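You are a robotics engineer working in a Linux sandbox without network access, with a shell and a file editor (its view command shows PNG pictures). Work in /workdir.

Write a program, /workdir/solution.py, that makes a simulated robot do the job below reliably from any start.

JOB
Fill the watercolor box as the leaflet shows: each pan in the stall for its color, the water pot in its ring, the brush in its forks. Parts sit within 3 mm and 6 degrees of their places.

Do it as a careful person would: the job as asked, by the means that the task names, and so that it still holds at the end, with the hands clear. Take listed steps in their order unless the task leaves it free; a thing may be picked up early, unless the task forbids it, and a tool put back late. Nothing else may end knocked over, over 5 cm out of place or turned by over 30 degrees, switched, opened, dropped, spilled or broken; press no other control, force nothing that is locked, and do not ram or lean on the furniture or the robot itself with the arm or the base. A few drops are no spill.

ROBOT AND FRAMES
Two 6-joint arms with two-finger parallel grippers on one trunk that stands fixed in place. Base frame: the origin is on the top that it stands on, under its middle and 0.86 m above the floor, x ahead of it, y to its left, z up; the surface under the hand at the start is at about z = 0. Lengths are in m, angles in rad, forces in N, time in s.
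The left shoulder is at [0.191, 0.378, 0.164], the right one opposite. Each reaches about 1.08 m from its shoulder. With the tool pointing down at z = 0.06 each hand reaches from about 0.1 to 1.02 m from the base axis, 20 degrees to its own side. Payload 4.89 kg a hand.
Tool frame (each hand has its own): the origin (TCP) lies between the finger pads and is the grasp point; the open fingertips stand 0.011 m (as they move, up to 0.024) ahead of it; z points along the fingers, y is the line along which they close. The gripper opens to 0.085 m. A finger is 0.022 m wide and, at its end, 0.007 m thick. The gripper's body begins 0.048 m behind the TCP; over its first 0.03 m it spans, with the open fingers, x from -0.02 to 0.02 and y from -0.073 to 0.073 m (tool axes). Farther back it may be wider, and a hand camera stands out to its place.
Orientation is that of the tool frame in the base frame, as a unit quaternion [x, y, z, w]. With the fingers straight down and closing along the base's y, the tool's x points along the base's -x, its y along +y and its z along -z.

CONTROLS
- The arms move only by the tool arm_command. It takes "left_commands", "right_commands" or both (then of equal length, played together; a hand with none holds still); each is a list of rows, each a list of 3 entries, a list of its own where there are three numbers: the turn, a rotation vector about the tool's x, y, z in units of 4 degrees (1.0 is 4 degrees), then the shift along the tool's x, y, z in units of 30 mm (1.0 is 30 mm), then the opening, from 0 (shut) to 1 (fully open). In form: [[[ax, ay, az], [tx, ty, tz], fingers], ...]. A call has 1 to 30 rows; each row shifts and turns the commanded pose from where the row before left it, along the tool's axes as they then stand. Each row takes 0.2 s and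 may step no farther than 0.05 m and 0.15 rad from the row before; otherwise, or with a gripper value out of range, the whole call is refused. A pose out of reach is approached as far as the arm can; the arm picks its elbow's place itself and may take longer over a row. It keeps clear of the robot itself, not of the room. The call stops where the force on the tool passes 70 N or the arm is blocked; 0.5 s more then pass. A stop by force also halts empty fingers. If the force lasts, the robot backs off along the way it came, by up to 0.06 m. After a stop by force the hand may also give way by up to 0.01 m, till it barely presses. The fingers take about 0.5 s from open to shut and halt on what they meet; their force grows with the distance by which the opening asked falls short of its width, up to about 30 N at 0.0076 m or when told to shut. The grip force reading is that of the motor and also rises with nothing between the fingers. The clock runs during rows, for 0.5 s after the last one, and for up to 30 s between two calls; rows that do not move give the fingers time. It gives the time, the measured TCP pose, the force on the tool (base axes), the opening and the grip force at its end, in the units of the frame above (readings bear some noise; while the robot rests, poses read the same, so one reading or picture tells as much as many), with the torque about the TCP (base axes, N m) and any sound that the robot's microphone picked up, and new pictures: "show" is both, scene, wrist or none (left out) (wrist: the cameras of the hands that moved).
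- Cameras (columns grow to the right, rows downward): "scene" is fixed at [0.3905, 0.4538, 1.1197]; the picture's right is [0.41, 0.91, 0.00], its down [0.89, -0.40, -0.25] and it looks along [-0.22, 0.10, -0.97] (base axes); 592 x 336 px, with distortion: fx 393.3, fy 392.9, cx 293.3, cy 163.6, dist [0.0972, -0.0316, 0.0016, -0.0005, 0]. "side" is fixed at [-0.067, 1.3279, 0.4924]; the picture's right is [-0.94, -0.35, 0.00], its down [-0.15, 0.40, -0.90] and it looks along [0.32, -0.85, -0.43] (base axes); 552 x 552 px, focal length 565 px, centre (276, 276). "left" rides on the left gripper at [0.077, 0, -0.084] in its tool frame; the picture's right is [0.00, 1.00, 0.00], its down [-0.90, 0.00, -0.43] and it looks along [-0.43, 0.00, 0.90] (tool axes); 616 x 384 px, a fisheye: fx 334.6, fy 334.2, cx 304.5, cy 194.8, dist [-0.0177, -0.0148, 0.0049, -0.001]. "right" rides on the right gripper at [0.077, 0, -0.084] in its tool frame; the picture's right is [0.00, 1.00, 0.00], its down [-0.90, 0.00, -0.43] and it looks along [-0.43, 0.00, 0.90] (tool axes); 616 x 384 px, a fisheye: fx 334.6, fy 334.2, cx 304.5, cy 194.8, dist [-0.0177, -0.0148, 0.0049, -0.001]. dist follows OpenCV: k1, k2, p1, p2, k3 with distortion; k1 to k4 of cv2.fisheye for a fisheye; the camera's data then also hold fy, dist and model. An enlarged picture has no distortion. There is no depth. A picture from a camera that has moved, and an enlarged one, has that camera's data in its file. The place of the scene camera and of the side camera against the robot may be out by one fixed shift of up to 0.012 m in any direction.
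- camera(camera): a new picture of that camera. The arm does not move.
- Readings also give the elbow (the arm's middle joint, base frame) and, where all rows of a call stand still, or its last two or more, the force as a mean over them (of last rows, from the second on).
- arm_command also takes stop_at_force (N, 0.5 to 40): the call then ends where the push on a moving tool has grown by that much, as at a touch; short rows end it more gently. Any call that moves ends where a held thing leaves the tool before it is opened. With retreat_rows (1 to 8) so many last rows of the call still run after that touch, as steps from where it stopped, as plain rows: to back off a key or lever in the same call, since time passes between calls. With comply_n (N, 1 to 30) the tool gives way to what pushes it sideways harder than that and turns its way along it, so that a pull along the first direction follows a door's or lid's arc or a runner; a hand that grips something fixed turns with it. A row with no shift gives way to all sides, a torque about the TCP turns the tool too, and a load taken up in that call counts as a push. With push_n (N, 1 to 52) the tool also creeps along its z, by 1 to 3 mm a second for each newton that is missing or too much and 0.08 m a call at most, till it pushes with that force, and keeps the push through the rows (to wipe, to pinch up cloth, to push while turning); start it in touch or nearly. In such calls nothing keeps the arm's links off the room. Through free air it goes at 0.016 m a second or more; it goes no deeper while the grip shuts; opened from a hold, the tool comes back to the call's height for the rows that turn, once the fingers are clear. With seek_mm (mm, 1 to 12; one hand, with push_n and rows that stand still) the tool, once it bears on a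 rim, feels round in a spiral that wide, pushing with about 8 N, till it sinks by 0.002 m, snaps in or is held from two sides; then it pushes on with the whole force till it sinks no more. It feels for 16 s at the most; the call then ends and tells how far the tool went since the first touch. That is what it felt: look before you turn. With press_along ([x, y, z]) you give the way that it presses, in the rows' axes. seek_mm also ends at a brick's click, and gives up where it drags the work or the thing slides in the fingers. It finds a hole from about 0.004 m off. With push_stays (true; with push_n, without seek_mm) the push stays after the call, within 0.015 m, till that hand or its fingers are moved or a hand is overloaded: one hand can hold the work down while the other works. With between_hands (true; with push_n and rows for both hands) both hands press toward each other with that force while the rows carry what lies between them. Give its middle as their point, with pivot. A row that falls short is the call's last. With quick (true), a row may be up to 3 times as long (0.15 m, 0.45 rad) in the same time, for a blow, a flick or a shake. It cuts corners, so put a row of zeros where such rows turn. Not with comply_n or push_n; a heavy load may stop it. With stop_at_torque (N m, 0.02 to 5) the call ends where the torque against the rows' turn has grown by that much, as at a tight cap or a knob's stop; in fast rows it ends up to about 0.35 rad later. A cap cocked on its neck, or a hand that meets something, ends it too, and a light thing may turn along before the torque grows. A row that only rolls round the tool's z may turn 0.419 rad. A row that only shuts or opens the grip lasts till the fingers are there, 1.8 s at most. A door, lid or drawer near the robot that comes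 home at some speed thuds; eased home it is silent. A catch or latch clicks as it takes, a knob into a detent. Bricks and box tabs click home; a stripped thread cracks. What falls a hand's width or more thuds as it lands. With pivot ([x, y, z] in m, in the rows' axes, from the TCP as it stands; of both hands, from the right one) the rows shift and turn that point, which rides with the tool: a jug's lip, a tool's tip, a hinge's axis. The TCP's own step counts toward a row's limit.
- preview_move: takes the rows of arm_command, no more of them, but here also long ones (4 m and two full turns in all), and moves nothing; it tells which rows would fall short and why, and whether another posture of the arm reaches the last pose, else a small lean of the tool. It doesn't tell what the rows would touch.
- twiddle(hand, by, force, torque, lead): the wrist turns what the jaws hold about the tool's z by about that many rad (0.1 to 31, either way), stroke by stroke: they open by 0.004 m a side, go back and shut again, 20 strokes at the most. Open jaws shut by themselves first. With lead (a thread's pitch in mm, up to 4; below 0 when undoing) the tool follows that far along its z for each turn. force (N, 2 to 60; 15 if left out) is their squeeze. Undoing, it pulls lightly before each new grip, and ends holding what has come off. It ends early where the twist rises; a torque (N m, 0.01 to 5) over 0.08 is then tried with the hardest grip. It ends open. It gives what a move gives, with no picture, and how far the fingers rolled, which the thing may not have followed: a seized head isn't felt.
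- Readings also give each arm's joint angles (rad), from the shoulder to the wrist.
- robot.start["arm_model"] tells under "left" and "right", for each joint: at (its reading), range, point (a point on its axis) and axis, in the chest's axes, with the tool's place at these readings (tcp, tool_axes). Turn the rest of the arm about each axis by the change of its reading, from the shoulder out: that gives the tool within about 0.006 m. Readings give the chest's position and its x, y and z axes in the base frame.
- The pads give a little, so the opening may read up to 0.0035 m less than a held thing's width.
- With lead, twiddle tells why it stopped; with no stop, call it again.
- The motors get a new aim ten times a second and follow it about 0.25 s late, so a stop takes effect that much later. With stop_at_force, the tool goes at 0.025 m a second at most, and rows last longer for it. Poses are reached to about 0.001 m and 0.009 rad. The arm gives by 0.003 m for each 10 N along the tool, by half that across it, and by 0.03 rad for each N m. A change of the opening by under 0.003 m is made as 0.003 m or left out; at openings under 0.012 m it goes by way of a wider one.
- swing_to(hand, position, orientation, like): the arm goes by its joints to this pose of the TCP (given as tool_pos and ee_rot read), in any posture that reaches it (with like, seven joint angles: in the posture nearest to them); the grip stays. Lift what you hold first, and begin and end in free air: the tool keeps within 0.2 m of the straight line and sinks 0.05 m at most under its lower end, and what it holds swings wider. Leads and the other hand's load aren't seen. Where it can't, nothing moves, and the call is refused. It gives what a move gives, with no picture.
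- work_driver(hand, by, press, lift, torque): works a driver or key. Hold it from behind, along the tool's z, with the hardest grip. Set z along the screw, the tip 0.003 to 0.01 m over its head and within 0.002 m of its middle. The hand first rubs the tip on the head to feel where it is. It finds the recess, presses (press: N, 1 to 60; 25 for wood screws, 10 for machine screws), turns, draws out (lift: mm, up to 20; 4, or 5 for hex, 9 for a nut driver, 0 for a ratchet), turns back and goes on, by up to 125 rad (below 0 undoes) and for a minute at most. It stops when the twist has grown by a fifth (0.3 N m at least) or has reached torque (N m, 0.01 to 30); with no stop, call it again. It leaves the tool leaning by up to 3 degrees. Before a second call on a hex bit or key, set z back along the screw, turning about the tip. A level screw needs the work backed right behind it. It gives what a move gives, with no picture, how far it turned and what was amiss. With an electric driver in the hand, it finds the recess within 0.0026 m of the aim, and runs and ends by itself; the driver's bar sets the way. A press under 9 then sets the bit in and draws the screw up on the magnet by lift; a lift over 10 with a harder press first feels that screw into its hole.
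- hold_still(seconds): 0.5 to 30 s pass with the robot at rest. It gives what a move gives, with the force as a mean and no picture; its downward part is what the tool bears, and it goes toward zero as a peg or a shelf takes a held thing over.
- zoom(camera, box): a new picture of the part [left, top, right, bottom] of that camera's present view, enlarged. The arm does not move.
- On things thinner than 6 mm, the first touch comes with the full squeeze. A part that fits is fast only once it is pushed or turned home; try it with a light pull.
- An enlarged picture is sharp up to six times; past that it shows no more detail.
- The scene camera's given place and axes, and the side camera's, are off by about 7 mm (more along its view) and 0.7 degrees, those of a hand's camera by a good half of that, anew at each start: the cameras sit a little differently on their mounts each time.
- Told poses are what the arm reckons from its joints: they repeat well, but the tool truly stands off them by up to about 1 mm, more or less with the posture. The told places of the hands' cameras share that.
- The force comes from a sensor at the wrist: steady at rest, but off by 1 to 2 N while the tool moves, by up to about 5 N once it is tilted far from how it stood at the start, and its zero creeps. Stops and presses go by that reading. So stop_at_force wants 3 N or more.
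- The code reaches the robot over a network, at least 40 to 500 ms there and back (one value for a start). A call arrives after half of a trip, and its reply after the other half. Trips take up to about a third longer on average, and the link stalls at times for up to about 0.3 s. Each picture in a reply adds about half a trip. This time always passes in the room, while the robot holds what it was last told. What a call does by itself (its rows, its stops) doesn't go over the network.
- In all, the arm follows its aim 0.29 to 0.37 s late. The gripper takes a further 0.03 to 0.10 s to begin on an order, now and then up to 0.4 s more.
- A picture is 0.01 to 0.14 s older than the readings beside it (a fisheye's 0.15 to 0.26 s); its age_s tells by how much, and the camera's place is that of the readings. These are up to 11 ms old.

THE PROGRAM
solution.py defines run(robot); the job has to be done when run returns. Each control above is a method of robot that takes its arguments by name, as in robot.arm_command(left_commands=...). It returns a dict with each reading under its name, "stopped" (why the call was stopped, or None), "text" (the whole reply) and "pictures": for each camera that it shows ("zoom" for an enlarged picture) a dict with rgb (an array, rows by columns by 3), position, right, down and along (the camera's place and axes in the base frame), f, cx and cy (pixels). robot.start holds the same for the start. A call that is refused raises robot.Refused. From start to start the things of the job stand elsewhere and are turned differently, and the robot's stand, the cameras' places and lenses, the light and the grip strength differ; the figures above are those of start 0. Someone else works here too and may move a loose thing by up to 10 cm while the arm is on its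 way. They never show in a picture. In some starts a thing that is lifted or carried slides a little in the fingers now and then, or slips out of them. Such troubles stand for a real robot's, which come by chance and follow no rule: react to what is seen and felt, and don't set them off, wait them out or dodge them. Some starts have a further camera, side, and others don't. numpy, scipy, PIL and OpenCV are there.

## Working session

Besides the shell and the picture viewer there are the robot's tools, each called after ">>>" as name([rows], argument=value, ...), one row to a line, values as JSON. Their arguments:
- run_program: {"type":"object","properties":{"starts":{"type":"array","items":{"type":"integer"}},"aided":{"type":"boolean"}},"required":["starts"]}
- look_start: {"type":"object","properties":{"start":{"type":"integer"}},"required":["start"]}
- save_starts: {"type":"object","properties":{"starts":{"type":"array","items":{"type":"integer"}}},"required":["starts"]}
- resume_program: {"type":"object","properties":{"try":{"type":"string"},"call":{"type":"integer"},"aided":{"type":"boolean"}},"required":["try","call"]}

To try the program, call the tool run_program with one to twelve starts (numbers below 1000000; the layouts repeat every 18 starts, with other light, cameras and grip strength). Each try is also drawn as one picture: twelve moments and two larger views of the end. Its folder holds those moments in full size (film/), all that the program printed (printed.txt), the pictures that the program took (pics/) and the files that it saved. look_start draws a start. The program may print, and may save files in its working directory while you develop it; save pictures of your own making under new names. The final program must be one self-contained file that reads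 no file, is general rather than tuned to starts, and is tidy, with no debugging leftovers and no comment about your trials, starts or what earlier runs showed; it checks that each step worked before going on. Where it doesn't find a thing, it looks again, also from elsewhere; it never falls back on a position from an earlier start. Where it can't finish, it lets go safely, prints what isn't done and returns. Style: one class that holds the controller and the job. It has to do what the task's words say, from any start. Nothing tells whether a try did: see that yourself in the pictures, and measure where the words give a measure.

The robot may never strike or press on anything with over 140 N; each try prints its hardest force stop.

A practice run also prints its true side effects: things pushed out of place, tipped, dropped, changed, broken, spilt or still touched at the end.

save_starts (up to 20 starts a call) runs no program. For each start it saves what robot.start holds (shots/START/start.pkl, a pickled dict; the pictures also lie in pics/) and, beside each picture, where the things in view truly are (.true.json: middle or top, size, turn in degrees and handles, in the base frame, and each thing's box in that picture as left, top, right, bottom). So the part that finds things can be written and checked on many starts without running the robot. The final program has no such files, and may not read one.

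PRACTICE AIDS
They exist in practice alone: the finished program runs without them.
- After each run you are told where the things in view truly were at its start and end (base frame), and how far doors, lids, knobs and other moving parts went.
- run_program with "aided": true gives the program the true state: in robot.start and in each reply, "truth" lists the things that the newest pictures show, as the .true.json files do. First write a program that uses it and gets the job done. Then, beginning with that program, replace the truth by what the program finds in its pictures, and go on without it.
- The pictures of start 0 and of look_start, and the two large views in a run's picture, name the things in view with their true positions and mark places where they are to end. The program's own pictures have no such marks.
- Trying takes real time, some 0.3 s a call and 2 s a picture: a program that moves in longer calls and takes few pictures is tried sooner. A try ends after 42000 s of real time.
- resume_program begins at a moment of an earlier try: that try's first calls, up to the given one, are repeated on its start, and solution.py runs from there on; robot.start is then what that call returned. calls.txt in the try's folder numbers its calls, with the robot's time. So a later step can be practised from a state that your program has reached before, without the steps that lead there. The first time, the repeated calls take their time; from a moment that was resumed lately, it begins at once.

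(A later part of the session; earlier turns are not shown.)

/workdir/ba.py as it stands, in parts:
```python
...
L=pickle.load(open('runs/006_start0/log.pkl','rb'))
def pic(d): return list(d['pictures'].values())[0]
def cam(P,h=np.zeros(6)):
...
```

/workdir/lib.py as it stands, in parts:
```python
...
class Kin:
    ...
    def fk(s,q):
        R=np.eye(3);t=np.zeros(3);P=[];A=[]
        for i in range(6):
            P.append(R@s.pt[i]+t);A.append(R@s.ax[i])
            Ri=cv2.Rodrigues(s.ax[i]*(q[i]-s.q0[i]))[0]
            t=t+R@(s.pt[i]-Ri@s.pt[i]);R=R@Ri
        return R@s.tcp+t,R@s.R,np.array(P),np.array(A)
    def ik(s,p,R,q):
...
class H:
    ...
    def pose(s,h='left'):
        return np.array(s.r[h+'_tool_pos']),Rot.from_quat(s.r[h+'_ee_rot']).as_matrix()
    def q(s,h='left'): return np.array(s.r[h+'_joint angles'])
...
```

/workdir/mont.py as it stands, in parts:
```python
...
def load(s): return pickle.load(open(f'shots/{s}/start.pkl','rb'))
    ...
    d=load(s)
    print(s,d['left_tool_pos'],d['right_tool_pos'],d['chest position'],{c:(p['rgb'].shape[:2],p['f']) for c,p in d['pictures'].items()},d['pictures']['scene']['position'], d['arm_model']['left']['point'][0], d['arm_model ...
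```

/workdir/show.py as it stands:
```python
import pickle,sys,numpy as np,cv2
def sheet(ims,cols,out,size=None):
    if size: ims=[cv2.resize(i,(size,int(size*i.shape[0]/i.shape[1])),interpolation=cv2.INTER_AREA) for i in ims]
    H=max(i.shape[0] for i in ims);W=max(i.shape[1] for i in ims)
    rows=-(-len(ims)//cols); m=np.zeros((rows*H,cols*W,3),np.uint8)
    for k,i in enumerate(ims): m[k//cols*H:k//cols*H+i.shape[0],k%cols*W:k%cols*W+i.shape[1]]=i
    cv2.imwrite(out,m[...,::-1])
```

View /workdir/viz/a.png

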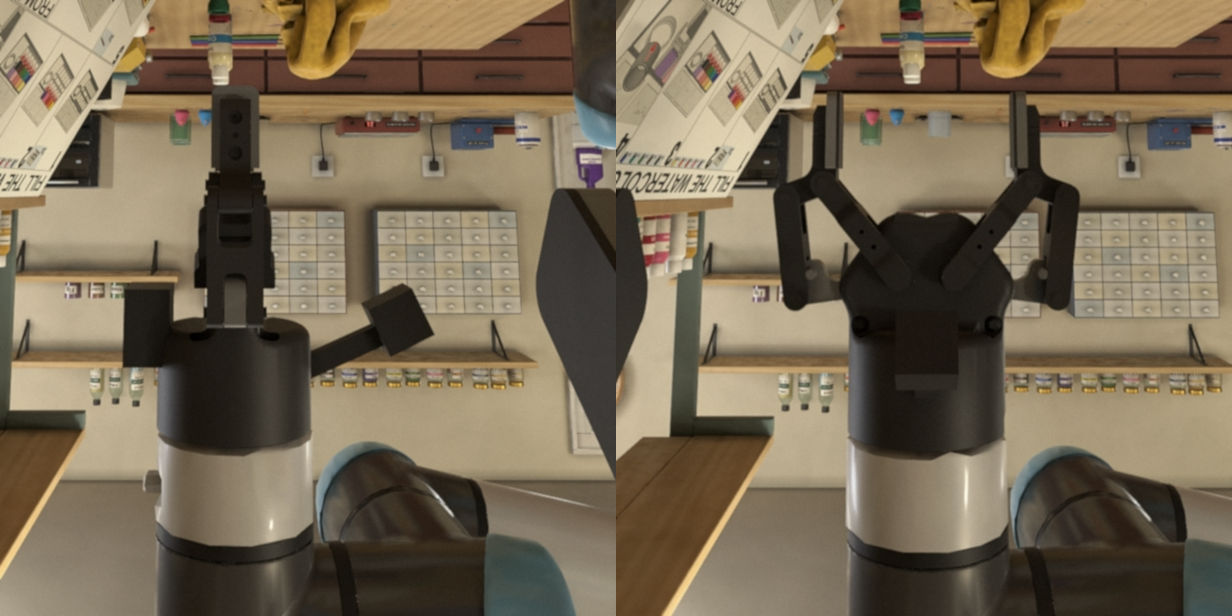

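```bash
cd /workdir; cat > sc.py <<'E'
import pickle,re,numpy as np
from lib import *
out,q0,am,chest=pickle.load(open('runs/007_start0/prev.pkl','rb'))
K=Kin(am['left'],np.array(chest))
def segd(a,b,c,d,n=24):
    t=np.linspace(0,1,n)[:,None]; P=a+t*(b-a); v=d-c
    s=np.clip((P-c)@v/max(v@v,1e-12),0,1)[:,None]
    return np.linalg.norm(P-c-s*v,axis=1).min()
def caps(q,g):
    p,R,P,A=K.fk(q)
    u=lambda v:v/np.linalg.norm(v)
    sh=P[1]; lat=u(P[1]-P[0]); 
    el=P[2]; up=el-sh; up=u(up-lat*(up@lat))
    fo=u(P[3]-P[2]); d5=u(P[5]-P[4]-R[:,2]*((P[5]-P[4])@R[:,2]))
    body=dict(base=(P[0]+[0,0,-0.1],P[0]+[0,0,0.02],0.06),hous=(sh-0.1*lat,sh+0.02*lat,0.06),upper=(sh,sh+0.4*up,0.05))
    T=lambda v:p+R@v
    W=P[4]+0.1*d5
    hand=dict(fore=(P[2]+0.2*fo,P[3],0.038),w1=(P[3]-0.02*lat,P[3]+0.12*lat,0.04),w2a=(P[4]-0.02*d5,W,0.04),w2b=(W-0.02*R[:,2],W+0.06*R[:,2],0.04),
       cyl=(T([0,0,-0.2]),T([0,0,-0.11]),0.04),cam=(T([0.083,0,-0.104]),T([0.05,0,-0.12]),0.02),blk=(T([-0.045,0,-0.095]),T([-0.045,0,-0.12]),0.015),
       link=(T([0,-0.055,-0.075]),T([0,0.055,-0.075]),0.02),f1=(T([0,0.0425*g+0.01,0.005]),T([0,0.0425*g+0.015,-0.05]),0.014),f2=(T([0,-0.0425*g-0.01,0.005]),T([0,-0.0425*g-0.015,-0.05]),0.014))
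    return {(a,b):segd(*hand[a][:2],*body[b][:2])-hand[a][2]-body[b][2] for a in hand for b in body}
if __name__=='__main__':
  qs=q0[[0,1,3,4,5,6]]
  import collections
  B=collections.defaultdict(list);OK=collections.defaultdict(list)
  for o in out:
    m=re.search(r'\(row (\d+): ([^;]*)',o['text'])
    if m and ('body' not in m.group(2)): continue
    q=K.ik(*o['mid'],qs); q=K.ik(o['st'],o['R'],q)
    if q is None: continue
    n=o['n']-2; k=int(m.group(1))-2 if m else n+1
    last=None
    for i in range(1,min(k,n)+1):
        q=K.ik(o['st']+(o['end']-o['st'])*i/n,o['R'],q)
        if q is None: break
        if i>=min(k,n)-1:
            d=caps(q,o['g']); key=min(d,key=d.get)
            if i<k:
                for kk,v in d.items(): OK[kk].append(v)
            else: B[key].append((round(d[key]*1000),round(q[2],2)))
  for k in B: print(k,sorted(x[0] for x in B[k]),'| ok min',np.round(np.sort(OK[k])[:6]*1000))
  print({k:round(min(v)*1000) for k,v in OK.items() if min(v)<0.06})
E
python3 sc.py
```

```text
('f1', 'base') [13, 25, 41, 46, 47, 50] | ok min [19. 25. 29. 31. 31. 32.]
('f1', 'hous') [-3, 1, 4, 5, 7, 8, 10, 10, 12, 16, 17, 19, 20, 20, 22, 23, 25, 25, 27, 27, 29, 30, 32, 72] | ok min [ 4.  8.  8. 11. 13. 13.]
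('link', 'hous') [7, 9, 9, 12, 13, 14, 15, 15, 16, 17, 17, 18, 18, 18, 19, 19, 19, 20, 20, 20, 20, 21, 21, 21, 22, 22, 23, 23, 24, 24, 26, 26, 26, 26, 27, 27, 27, 27, 28, 28, 28, 29, 29, 30, 30, 30, 32, 32, 32, 33, 33, 33, 41, 45, 46] | ok min [17. 17. 17. 20. 20. 21.]
('f2', 'hous') [7, 8, 10, 11, 15, 16, 16, 17, 17, 18, 21, 24, 24, 24, 24, 25, 26, 27, 29, 32, 33] | ok min [11. 12. 12. 13. 15. 16.]
('cam', 'hous') [-4, -1, 1, 5, 6, 6, 6, 7, 7, 8, 8, 8, 9, 10, 10, 10, 10, 10, 10, 11, 11, 11, 12, 12, 12, 13, 13, 13, 13, 13, 14, 14, 14, 15, 15, 15, 16, 18, 19, 20, 20, 23, 24, 28, 31] | ok min [ 3.  6.  8. 14. 14. 16.]
('w2a', 'upper') [26, 26, 27, 28, 28, 28, 28, 29, 29, 29, 30, 30, 30, 30, 30, 31, 32, 32, 32, 32, 32, 32, 34] | ok min [30. 30. 31. 31. 32. 32.]
('f2', 'base') [26, 29, 38, 41, 46] | ok min [19. 26. 26. 32. 32. 32.]
('w1', 'base') [30, 32, 33] | ok min [33. 34. 35. 35. 35. 36.]
('blk', 'hous') [14, 21] | ok min [19. 24. 26. 26. 29. 30.]
{('fore', 'base'): 35, ('fore', 'hous'): 54, ('w1', 'base'): 33, ('w1', 'hous'): 49, ('w1', 'upper'): 47, ('w2a', 'hous'): 37, ('w2a', 'upper'): 30, ('cyl', 'hous'): 36, ('cyl', 'upper'): 46, ('cam', 'base'): 27, ('cam', 'hous'): 3, ('cam', 'upper'): 27, ('blk', 'base'): 45, ('blk', 'hous'): 19, ('blk', 'upper'): 40, ('link', 'base'): 43, ('link', 'hous'): 17, ('link', 'upper'): 34, ('f1', 'base'): 19, ('f1', 'hous'): 4, ('f1', 'upper'): 20, ('f2', 'base'): 19, ('f2', 'hous'): 11, ('f2', 'upper'): 25}
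```

```bash
cd /workdir; cat > sc2.py <<'E'
import pickle,re,numpy as np
from lib import *
from scipy.optimize import least_squares
out,q0,am,chest=pickle.load(open('runs/007_start0/prev.pkl','rb'))
B=np.array([0.06,0.42,0.164])
def unit(v): return v/np.linalg.norm(v,axis=-1,keepdims=True)
def skel(p,R):
    z=R[:,:,2]; W=p-0.242*z; d=W-B; r=np.hypot(d[:,0],d[:,1])
    h=np.arctan2(d[:,1],d[:,0])+np.arcsin(np.minimum(1,0.134/r))
    fw=np.c_[np.cos(h),np.sin(h),0*h]; lat=np.c_[np.sin(h),-np.cos(h),0*h]
    d5=unit(np.cross(lat,z)); w1=W-0.1*d5-B
    u=(w1*fw).sum(1);v=w1[:,2];D=np.hypot(u,v)
    a=np.arctan2(u,v)-np.arccos(np.clip((0.425**2+D*D-0.392**2)/(2*0.425*D),-1,1))
    up=fw*np.sin(a)[:,None]+np.outer(np.cos(a),[0,0,1])
    return W,lat,d5,up
def segd(P,a,b):
    v=(b-a)[:,None];d=P-a[:,None]
    s=np.clip((d*v).sum(2)/(v*v).sum(2),0,1)[...,None]
    return np.linalg.norm(d-s*v,axis=2)
p=[];R=[];g=[];lab=[];grp=[]
for j,o in enumerate(out):
    m=re.search(r'\(row (\d+): ([^;]*)',o['text'])
    if m and ('body' not in m.group(2)): continue
    n=o['n']-2; k=int(m.group(1))-2 if m else n+1
    for i in range(max(1,min(k,n)-6),min(k,n)+1):
        p.append(o['st']+(o['end']-o['st'])*i/n);R.append(o['R']);g.append(o['g']);lab.append(1 if i<k else -1)
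p,R,g,lab=map(np.array,(p,R,g,lab))
W,lat,d5,up=skel(p,R)
def clear(x,g):
    hl,hr,br,bl,rc,rl,rf,ly,fy,rb,ur,lz=x
    N=len(p);o=np.ones(N)
    S=[([0,0,z],0.04) for z in(-0.242,-0.21,-0.18,-0.15,-0.12)]+[([0.083,0,-0.104],rc),([-0.045,0,-0.105],rb)]
    loc=[np.tile(s[0],(N,1)) for s in S];rad=[s[1] for s in S]
    for sg in(-1,1):
        loc+= [np.c_[0*o,sg*(ly+0*g),lz*o],np.c_[0*o,sg*(ly-0.04+0.04*g),-0.045*o],np.c_[0*o,sg*(fy+0.0425*g),0.0*o]]; rad+=[rl,rl,rf]
    P=p[:,None]+np.einsum('nij,nkj->nki',R,np.stack(loc,1))
    P=np.concatenate([P,np.stack([W-0.12*d5,W-0.1*d5-0.147*lat,W-0.1*d5-0.1*lat],1)],1);rad=np.array(rad+[0.04]*3)
    b=np.tile(B,(N,1))
    d=np.minimum(np.minimum(segd(P,b-[0,0,bl],b+[0,0,0.02])-br,segd(P,b+0.038*lat,b+hl*lat)-hr),segd(P,b+0.138*lat,b+0.138*lat+0.4*up)-ur)
    return (d-rad).min(1)-0.03
x0=np.array([0.158,0.06,0.06,0.1,0.02,0.02,0.014,0.055,0.012,0.015,0.05,-0.085])
for name,gg in(('g',g),('open',g*0+1)):
    r=least_squares(lambda x:np.r_[np.minimum(0,lab*clear(x,gg)-0.001),0.02*(x-x0)],x0,x_scale=0.01,diff_step=1e-3)
    c=clear(r.x,gg);print(name,np.round(r.x,4),'wrong',(lab*c<0).sum(),'worst fail',np.round(np.sort(c[lab<0])[-8:]*1000),'worst ok',np.round(np.sort(c[lab>0])[:8]*1000))
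E
python3 sc2.py
```

```text
g [ 0.158   0.0381  0.0646  0.1536  0.0174  0.023   0.0152  0.0585  0.0065
  0.015   0.0526 -0.0382] wrong 96 worst fail [ 6.  6.  7.  7.  8.  8. 14. 38.] worst ok [-15. -12. -11.  -8.  -7.  -7.  -7.  -7.]
open [ 0.1661  0.0376  0.0634  0.1265  0.0176  0.0219  0.0099  0.0581  0.0088
  0.015   0.0526 -0.0626] wrong 81 worst fail [ 3.  3.  4.  4.  5.  5.  7. 42.] worst ok [-16. -12. -11.  -7.  -6.  -5.  -5.  -5.]
```

```bash
cd /workdir; cat > core0.py <<'E'
import itertools
import cv2
import numpy as np
from scipy.optimize import least_squares
from scipy.spatial.transform import Rotation
UP = np.array([0.0, 0.0, 1.0])
def unit(v): return v / np.maximum(np.linalg.norm(v, axis=-1, keepdims=True), 1e-12)
def turn(v): return Rotation.from_rotvec(v).as_matrix()
def pose(position=(0, 0, 0), axes=None):
    T = np.eye(4); T[:3, 3] = position
    if axes is not None: T[:3, :3] = axes
    return T
def apply(T, points): return np.asarray(points, float) @ np.swapaxes(T[..., :3, :3], -1, -2) + T[..., None, :3, 3]
def corners(half): return np.array(list(itertools.product((-1, 1), repeat=3))) * half
def tool_axes(yaw, lean):
    return turn(UP*np.radians(yaw)) @ turn([0, np.radians(lean), 0]) @ np.diag([-1., 1, -1])
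class Core:
    def __init__(s, robot):
        s.robot=robot; s.r=robot.start; s.grip=1.0
        s.base=np.add(robot.start['arm_model']['left']['point'][0], robot.start['chest position'])
        s.lens=robot.start['pictures']['left']
        s.mount=pose([0.077,0,-0.084],Rotation.from_matrix(np.array([[0,1,0],[-0.9023,0,-0.431],[-0.431,0,0.9023]]).T).as_matrix())
    def tool(s,h='left'): return pose(s.r[h+'_tool_pos'],Rotation.from_quat(s.r[h+'_ee_rot']).as_matrix())
    def arm(s,T):
        z=T[:,:3,2]; W=T[:,:3,3]-0.242*z; d=W-s.base; r=np.hypot(d[:,0],d[:,1])
        h=np.arctan2(d[:,1],d[:,0])+np.arcsin(np.minimum(1,0.134/r))
        fw=np.c_[np.cos(h),np.sin(h),0*h]; lat=np.cross(fw,UP)
        d5=unit(np.cross(lat,z)); w1=W-0.1*d5-s.base
        u=(w1*fw).sum(1);v=w1[:,2];D=np.hypot(u,v)
        a=np.arctan2(u,v)-np.arccos(np.clip((0.425**2+D*D-0.392**2)/(2*0.425*D),-1,1))
        up=fw*np.sin(a)[:,None]+np.outer(np.cos(a),UP)
        roll=np.arctan2((np.cross(d5,T[:,:3,0])*z).sum(1),-(d5*T[:,:3,0]).sum(1))
        return W,lat,d5,up,roll,(r>0.15)&(D>0.13)&(D<0.8)&(abs(roll)<2.98)&(abs(h)<2.9)
    def body(s,lat,up):
        b=np.broadcast_to(s.base,lat.shape)
        return [(b-0.13*UP,b+0.02*UP,0.064),(b+0.04*lat,b+0.163*lat,0.04),(b+0.138*lat,b+0.138*lat+0.4*up,0.052)]
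    def spheres(s,T,w=0.085):
        W,lat,d5,up,roll,ok=s.arm(T)
        S=[[0,0,z,0.04] for z in(-0.29,-0.242,-0.21,-0.18,-0.15,-0.125)]+[[0.083,0,-0.104,0.02],[-0.045,0,-0.105,0.02]]
        for g in(-1,1): S+=[[0,g*0.058,-0.075,0.022],[0,g*(0.016+w/2),-0.04,0.022],[0,g*(0.006+w/2),0.005,0.013]]
        S=np.array(S)
        P=np.concatenate([apply(T,S[:,:3]),np.stack([W-0.12*d5,W-0.1*d5-0.147*lat,W-0.1*d5-0.1*lat],1)],1)
        return P,np.r_[S[:,3],0.04,0.04,0.04],s.body(lat,up),ok
    @staticmethod
    def segd(P,a,b):
        v=(b-a)[:,None];d=P-a[:,None]
        t=np.clip((d*v).sum(2)/(v*v).sum(2),0,1)[...,None]
        return np.linalg.norm(d-t*v,axis=2)
    def selfc(s,T,w=0.085):
        P,rad,body,ok=s.spheres(T,w)
        return np.where(ok,np.min([(s.segd(P,a,b)-r-rad).min(1) for a,b,r in body],0)-0.032,-1)
    def world(s,T):
        P,rad,_,_=s.spheres(T)
        out=np.maximum(np.maximum(P[...,0]-0.40,0.17-P[...,1]),P[...,1]-0.88)
        floor=np.clip(0.05+1.7*out,0.05,0.28)
        slope=(out>0)&(P[...,2]<0.30)
        return (np.where(slope,(P[...,2]-0.05-1.7*out)/1.97,P[...,2]-floor)-rad).min(1)
    def path(s,A,B,bulge,rise,unlean,n=40):
        t=np.linspace(0,1,n)[:,None]; hump=np.minimum(1,2.5*np.sin(np.pi*t))
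        E=np.stack([A,B]); d=E[:,:3,3]-s.base
        th=np.arctan2(d[:,1],d[:,0]); r=np.hypot(d[:,0],d[:,1])
        mix=lambda v:v[0]*(1-t)+v[1]*t
        T=np.tile(np.eye(4),(n,1,1))
        rr=mix(r)+np.maximum(0,bulge-mix(r))*hump
        T[:,:3,3]=s.base+np.c_[rr*np.cos(mix(th)),rr*np.sin(mix(th)),mix(d[:,2])+rise*hump]
        z=np.einsum('nij,nj->ni',turn(-th[:,None]*UP),E[:,:3,2])
        z=mix(z)*(1-unlean*hump*[1,1,0])
        z=unit(np.einsum('nij,nj->ni',turn(mix(th)*UP),z)); T[:,:3,2]=z
        d5=s.arm(T)[2]; roll=mix(s.arm(E)[4])
        T[:,:3,0]=-(d5*np.cos(roll)+np.cross(d5,z)*np.sin(roll)); T[:,:3,1]=np.cross(z,T[:,:3,0])
        return T
    def route(s,A,B):
        E=np.stack([A,B]); c0=min(0,s.selfc(E).min())-0.002; w0=min(0.01,s.world(E).min()-0.002)
        for rise,unlean,bulge in itertools.product((0,0.05,0.12,0.2),(0,1),(0,0.26,0.32)):
            T=s.path(A,B,bulge,rise,unlean)
            if s.selfc(T).min()>=c0 and s.world(T).min()>=w0: return T
    def rows(s,T,step=0.04,ang=0.12):
        D=np.linalg.inv(T[:-1])@T[1:]
        cost=np.maximum(np.linalg.norm(D[:,:3,3],axis=1)/step,Rotation.from_matrix(D[:,:3,:3]).magnitude()/ang)
        u=np.r_[0,np.cumsum(cost+1e-9)]; k=np.linspace(0,u[-1],int(np.ceil(u[-1]))+1)
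        from scipy.spatial.transform import Slerp
        R=Slerp(u,Rotation.from_matrix(T[:,:3,:3]))(k); p=np.stack([np.interp(k,u,T[:,i,3]) for i in range(3)],1)
        return [[((R[i].inv()*R[i+1]).as_rotvec()/np.radians(4)).tolist(),(R[i].inv().apply(p[i+1]-p[i])/0.03).tolist(),s.grip] for i in range(len(k)-1)]
    def go(s,B,show=None):
        T=s.route(s.tool(),B)
        if T is None: print('no route',B[:3,3]); return False
        rows=s.rows(T)+[[[0,0,0],[0,0,0],s.grip]]*2
        for i in range(0,len(rows),30):
            s.r=s.robot.arm_command(left_commands=rows[i:i+30])
        e=np.linalg.inv(B)@s.tool()
        err=np.linalg.norm(e[:3,3]),Rotation.from_matrix(e[:3,:3]).magnitude()
        if err[0]>0.003 or err[1]>0.02 or s.r['stopped']: print('short',B[:3,3],err,s.r['stopped'],s.selfc(T).min())
        return True
    def viewpose(s,target,dist,yaw,lean,off=12):
        R=tool_axes(yaw,lean); d=R@turn([0,-np.radians(25.5-off),0])@UP
        return pose(target-dist*d-R@s.mount[:3,3],R)
    def hidden(s,T,target):
        _,lat,_,up,_,_=s.arm(T); c=(T@s.mount)[:,:3,3]
        P=c[:,None]+np.linspace(0,1,12)[:,None]*(target-c)[:,None]
        return np.min([(s.segd(P,a,b)-max(r,0.06)).min(1) for a,b,r in s.body(lat,up)],0)
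    def zoom(s,pts,margin=4):
        X=apply(np.linalg.inv(s.tool()@s.mount),pts); m=s.lens
        K=np.array([[m['f'],0,m['cx']],[0,m['fy'],m['cy']],[0,0,1]])
        uv=cv2.fisheye.distortPoints((X[:,:2]/X[:,2:])[None],K,np.array(m['dist'],float))[0]
        lo=uv.min(0)-margin;hi=uv.max(0)+margin
        return s.robot.zoom(camera='left',box=[int(max(0,lo[0])),int(max(0,lo[1])),int(min(616,hi[0])),int(min(384,hi[1]))])
E
cat > solution.py <<'E'
import sys,pickle
sys.path.insert(0,'/workdir')
from core0 import *
def run(robot):
    s=Core(robot); log=[]; truth={}
    def keep(r,tag,**kw):
        log.append(dict(tag=tag,pic=list(r['pictures'].values())[0],tool=s.tool(),**kw))
        for t in r.get('truth',[]): truth[(t['name'],tuple(t['centre']))]=t
    for t in robot.start['truth']: truth[(t['name'],tuple(t['centre']))]=t
    A=s.tool('right'); B=pose([0.36,-0.2,0.34],A[:3,:3])
    s.r=robot.arm_command(right_commands=s.rows(np.stack([A,pose([A[0,3],A[1,3],0.35],A[:3,:3]),B])))
    for y in (0.80,0.62,0.42,0.24):
        s.go(pose([0.34,y,0.28],tool_axes(0,17)))
        keep(robot.camera(camera='left'),'survey')
        keep(s.zoom(corners([0.16,0.13,0.0])+[0.28,y,0.01]),'szoom')
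    s.go(pose([0.33,0.53,0.31],tool_axes(0,-20)))
    keep(robot.zoom(camera='left',box=[130,0,490,300]),'leaflet')
    tray=np.array([0.232,0.52,0.015])
    for dist,yaw,lean in ((0.28,0,10),(0.28,-45,25),(0.28,0,35),(0.28,90,45),(0.28,90,15),(0.3,-80,-10),(0.3,-60,-30)):
        T=s.viewpose(tray,dist,yaw,lean)
        if s.selfc(T[None])[0]<0 or s.world(T[None])[0]<0: print('skip',yaw,lean,s.selfc(T[None]),s.world(T[None])); continue
        if s.go(T): keep(s.zoom(corners([0.065,0.11,0.005])+tray),'calib')
    parts=sorted([t for t in truth.values() if t['name'] in('paint pan','water pot','pocket brush')],key=lambda t:-t['centre'][1])
    for t in parts:
        c=np.array(t['centre']); 
        C=np.array([s.viewpose(c,d,y,l) for d in(0.2,0.26) for y in range(-180,180,20) for l in(-20,0,15,30,45)])
        C=C[(s.selfc(C)>0.003)&(s.world(C)>0.01)&(s.hidden(C,c)>0.025)]
        dirs=unit((C@s.mount)[:,:3,3]-c); seen=[]
        for k in range(2):
            cost=np.abs(s.arm(C)[4]-s.arm(s.tool()[None])[4])+3*np.linalg.norm(C[:,:3,3]-c,axis=1)+3*(1-dirs[:,2])
            for d in seen: cost+=10*(dirs@d>np.cos(0.5))
            for i in np.argsort(cost)[:5]:
                if s.go(C[i]):
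                    seen.append(dirs[i]); keep(s.zoom(corners([0.03,0.07 if 'brush' in t['name'] else 0.03,0.01])+c),'part',thing=t); break
    pickle.dump((log,list(truth.values())),open('log.pkl','wb'))
    print([t for t in truth.values() if 'watercolor' in t['name']][-1]['centre'])
E
python3 - <<'E'
import sys,pickle,types
from core0 import *
r=types.SimpleNamespace(start=pickle.load(open('shots/0/start.pkl','rb')))
s=Core(r); A=s.tool(); print(s.arm(A[None])[4], r.start['left_joint angles'])
B=pose([0.34,0.8,0.28],tool_axes(0,17)); T=s.route(A,B); print(np.abs(T[0]-A).max(),np.abs(T[-1]-B).max(),len(s.rows(T)))
for name,p in (('n0',[0.2015,0.4925]),('n1',[0.2015,0.52]),('n2',[0.2015,0.5475]),('n3',[0.2015,0.575]),('n4',[0.2015,0.6025]),('f0',[0.2625,0.4925]),('f1',[0.2625,0.52]),('f2',[0.2625,0.5475]),('pot',[0.255,0.446]),('brush',[0.232,0.532])):
  for yaw,sg in ((0,1),(90,1),(-90,-1)):
    o=[]
    for l in (0,10,20,25,30,35,40):
        R=tool_axes(yaw,sg*l); tip=np.array([p[0],p[1],0.019+0.011*np.sin(np.radians(l))])
        o.append(s.selfc(pose(tip-0.023*R[:,2],R)[None],0.04)[0])
    print(name,yaw,np.round(np.array(o)*1000))
E
```

```text
[-1.26065424] [-1.26, 0.106, 0.0, 1.578, 1.684, 1.571, -1.26]
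5.551115123125783e-17 5.551115123125783e-17 3
n0 0 [-1000.   -18.    13.    24.    36.    47.    51.]
n0 90 [-1000.   -82.   -59.   -47.   -34.   -21.    -8.]
n0 -90 [-1000. -1000. -1000. -1000. -1000. -1000. -1000.]
n1 0 [-1000.   -12.    20.    35.    51.    60.    61.]
n1 90 [-1000.   -56.   -33.   -20.    -7.     6.    19.]
n1 -90 [-1000. -1000. -1000. -1000. -1000. -1000. -1000.]
n2 0 [-1000.    -3.    26.    41.    57.    72.    75.]
n2 90 [-1000.   -30.    -6.     7.    20.    33.    46.]
n2 -90 [-1000. -1000. -1000. -1000. -1000. -1000. -1000.]
n3 0 [-18.   7.  35.  50.  64.  79.  91.]
n3 90 [-23.  -3.  21.  34.  47.  60.  72.]
n3 -90 [-1000. -1000. -1000. -1000. -1000. -1000. -1000.]
n4 0 [ -4.  19.  46.  60.  74.  88. 101.]
n4 90 [-4. 23. 48. 61. 74. 87. 99.]
n4 -90 [-1000. -1000. -1000. -1000. -1000. -1000. -1000.]
f0 0 [-14.  23.  60.  78.  91. 104. 110.]
f0 90 [-14.   1.   9.  15.  22.  31.  40.]
f0 -90 [-14.  12.  36.  44.  51.  58.  66.]
f1 0 [ -7.  28.  64.  82.  98. 114. 118.]
f1 90 [-7. 14. 25. 33. 42. 52. 61.]
f1 -90 [-7. 21. 49. 62. 72. 80. 89.]
f2 0 [  1.  36.  71.  87. 103. 119. 128.]
f2 90 [ 1. 30. 45. 54. 63. 74. 84.]
f2 -90 [  1.  32.  62.  77.  91. 103. 112.]
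pot 0 [-1000.    14.    47.    59.    73.    86.    98.]
pot 90 [-1000.   -21.   -22.   -19.   -14.    -8.    -0.]
pot -90 [-1000.    -7.     2.     6.    11.    17.    24.]
brush 0 [-21.  11.  44.  61.  77.  93.  94.]
brush 90 [-24. -14.   4.  14.  26.  37.  49.]
brush -90 [  -21.    12.    38. -1000. -1000. -1000. -1000.]
```

>>> run_program(starts=[14,2], aided=true)

```text
start 14: the program ran to its end; ended at 111 s after 77 calls; force stops 0; side effects: none; picture: runs/008_start14/film.png
truly, at the start (base frame, m): paint pan middle [0.397, 0.351, 0.016], turned -88.0 degrees; paint pan middle [0.294, 0.726, 0.016], turned 91.0 degrees; paint pan middle [0.264, 0.249, 0.016], turned 44.0 degrees; paint pan middle [0.136, 0.718, 0.012], turned -179.0 degrees; paint pan middle [0.298, 0.771, 0.016], turned -119.0 degrees; paint pan middle [0.364, 0.218, 0.016], turned -172.0 degrees; paint pan middle [0.39, 0.798, 0.016], turned -73.0 degrees; paint pan middle [0.23, 0.308, 0.016], turned -153.0 degrees; paint pan middle [0.357, 0.661, 0.016], turned -72.0 degrees; paint pan middle [0.406, 0.276, 0.014], turned 131.0 degrees; water pot middle [0.157, 0.846, 0.021], turned -143.0 degrees; pocket brush middle [0.356, 0.308, 0.013], turned -90.0 degrees; glass mulling slab middle [0.52, -0.05, 0.005], turned -90.0 degrees; rinsing jar middle [0.49, 0.23, 0.05], turned 90.0 degrees; glass muller middle [0.33, -0.05, 0.05], turned 90.0 degrees; ink bottle middle [0.767, 0.063, 0.321], turned -89.0 degrees
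truly, at the end (base frame, m): paint pan middle [0.397, 0.351, 0.016], turned -88.0 degrees; paint pan middle [0.294, 0.726, 0.016], turned 91.0 degrees; paint pan middle [0.264, 0.249, 0.016], turned 44.0 degrees; paint pan middle [0.136, 0.718, 0.012], turned -179.0 degrees; paint pan middle [0.298, 0.771, 0.016], turned -119.0 degrees; paint pan middle [0.364, 0.218, 0.016], turned -172.0 degrees; paint pan middle [0.39, 0.798, 0.016], turned -73.0 degrees; paint pan middle [0.23, 0.308, 0.016], turned -153.0 degrees; paint pan middle [0.357, 0.661, 0.016], turned -72.0 degrees; paint pan middle [0.406, 0.276, 0.014], turned 131.0 degrees; water pot middle [0.157, 0.846, 0.021], turned -143.0 degrees; pocket brush middle [0.356, 0.308, 0.013], turned -90.0 degrees; rinsing jar middle [0.49, 0.23, 0.05], turned 90.0 degrees; paint rag middle [0.256, 0.092, 0.001], its own corners [[0.336, 0.02, 0.001], [0.328, 0.168, 0.003], [0.181, 0.162, 0.003], [0.189, 0.015, 0.002]], 100% lying open; painting bench top right drawer middle [0.277, 0.22, -0.13], slid to 0.0 (shut 0.0, open 0.601); brush pot middle [0.64, 0.23, 0.06], turned 90.0 degrees
truly, parts that move: ultrasonic run key slides from 0 (shut) to 4 (open) mm: -0 at the start, -0 to -0 on the way, -0 at the end; painting bench top left drawer slides from 0 (shut) to 601 (open) mm: 0 at the start, 0 to 0 on the way, 0 at the end; painting bench top right drawer slides from 0 (shut) to 601 (open) mm: 0 at the start, 0 to 0 on the way, 0 at the end
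[0.28, 0.52, 0.006]

start 2: the program ran to its end; ended at 108 s after 77 calls; force stops 0; side effects: none; picture: runs/008_start2/film.png
truly, at the start (base frame, m): paint pan middle [0.225, 0.313, 0.016], turned -25.0 degrees; paint pan middle [0.41, 0.721, 0.013], turned -36.0 degrees; paint pan middle [0.15, 0.217, 0.013], turned 111.0 degrees; paint pan middle [0.175, 0.814, 0.016], turned -180.0 degrees; paint pan middle [0.33, 0.669, 0.016], turned -126.0 degrees; paint pan middle [0.406, 0.371, 0.014], turned 56.0 degrees; paint pan middle [0.385, 0.798, 0.016], turned 148.0 degrees; paint pan middle [0.229, 0.197, 0.013], turned 37.0 degrees; paint pan middle [0.346, 0.733, 0.016], turned -127.0 degrees; paint pan middle [0.164, 0.315, 0.016], turned -80.0 degrees; water pot middle [0.315, 0.822, 0.025], turned 26.0 degrees; pocket brush middle [0.356, 0.308, 0.013], turned -90.0 degrees; glass mulling slab middle [0.52, -0.05, 0.005], turned -90.0 degrees; glass muller middle [0.33, -0.05, 0.05], turned 90.0 degrees; yellow t-shirt middle [0.242, 0.97, 0.032], its own corners (two of the hem, then the upper outer ends) [[0.186, 0.932, 0.001], [0.226, 0.953, 0.001], [0.322, 0.922, 0.005], [0.203, 1.061, 0.001]], the middle of its top edge [0.318, 1.017, 0.009], 23% lying open; ink bottle middle [0.767, 0.063, 0.321], turned -89.0 degrees
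truly, at the end (base frame, m): paint pan middle [0.225, 0.313, 0.016], turned -25.0 degrees; paint pan middle [0.41, 0.721, 0.013], turned -36.0 degrees; paint pan middle [0.15, 0.217, 0.013], turned 111.0 degrees; paint pan middle [0.175, 0.814, 0.016], turned -180.0 degrees; paint pan middle [0.33, 0.669, 0.016], turned -126.0 degrees; paint pan middle [0.406, 0.371, 0.014], turned 56.0 degrees; paint pan middle [0.385, 0.798, 0.016], turned 148.0 degrees; paint pan middle [0.229, 0.197, 0.013], turned 37.0 degrees; paint pan middle [0.346, 0.733, 0.016], turned -127.0 degrees; paint pan middle [0.164, 0.315, 0.016], turned -80.0 degrees; water pot middle [0.315, 0.822, 0.025], turned 26.0 degrees; pocket brush middle [0.356, 0.308, 0.013], turned -90.0 degrees; paint rag middle [0.256, 0.092, 0.001], its own corners [[0.336, 0.02, 0.001], [0.328, 0.168, 0.003], [0.181, 0.162, 0.003], [0.189, 0.015, 0.002]], 100% lying open; painting bench top right drawer middle [0.277, 0.22, -0.13], slid to 0.0 (shut 0.0, open 0.601); rinsing jar middle [0.49, 0.23, 0.05], turned 90.0 degrees; glass muller middle [0.33, -0.05, 0.05], turned 90.0 degrees
truly, parts that move: ultrasonic run key slides from 0 (shut) to 4 (open) mm: -0 at the start, -0 to -0 on the way, -0 at the end; painting bench top right drawer slides from 0 (shut) to 601 (open) mm: 0 at the start, 0 to 0 on the way, 0 at the end
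[0.28, 0.52, 0.006]
```

```bash
cd /workdir; python3 -c "
from show import *
L,tr=pickle.load(open('runs/008_start14/log.pkl','rb'))
g=lambda *t:[d['pic']['rgb'] for d in L if d['tag'] in t]
sheet(g('survey'),2,'viz/a.png')
sheet(g('part'),6,'viz/b.png',220)
print([t for t in tr if 'watercolor' in t['name']])
"
```

```text
[{'name': 'watercolor leaflet', 'centre': [0.552, 0.548, 0.133], 'size': [0.42, 0.193, 0.265], 'yaw': -86.0, 'tilt': 0, 'foot_top_z': [0.0, 0.265]}, {'name': 'watercolor box', 'centre': [0.28, 0.52, 0.02], 'size': [0.216, 0.222, 0.024], 'yaw': -90.0, 'tilt': 0, 'foot_top_z': [0.008, 0.032]}, {'name': 'watercolor parts board', 'centre': [0.28, 0.52, 0.006], 'size': [0.62, 0.24, 0.012], 'yaw': -90.0, 'tilt': 0, 'foot_top_z': [0.0, 0.012]}]
```

View /workdir/viz/a.png

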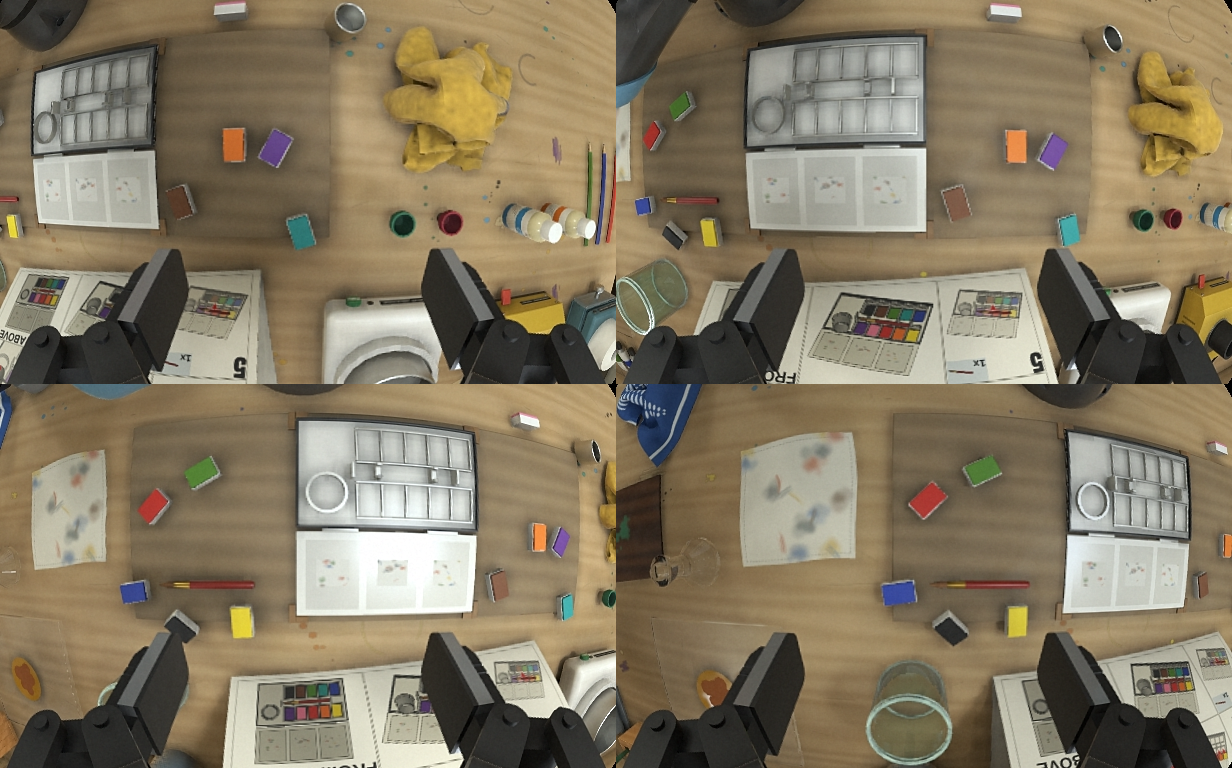

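View /workdir/viz/b.png

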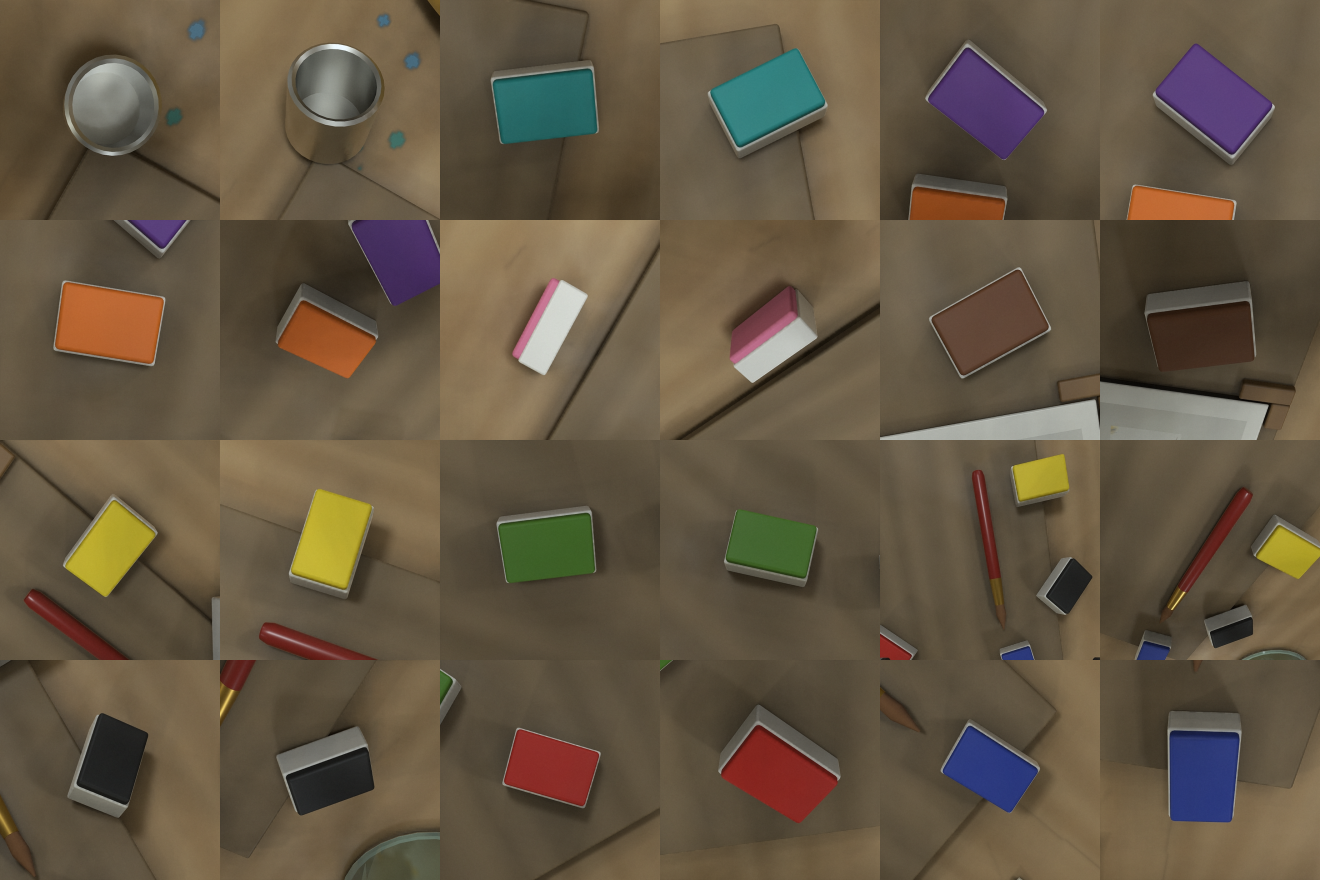

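```bash
cd /workdir; sed -i 's/s.go(pose(\[0.34,y,0.28\],tool_axes(0,17)))/s.go(pose([0.33,y,0.30],tool_axes(0,19)))/; s/^    print(\[t for t in truth.*$//' solution.py
```

```text
(no output)
```

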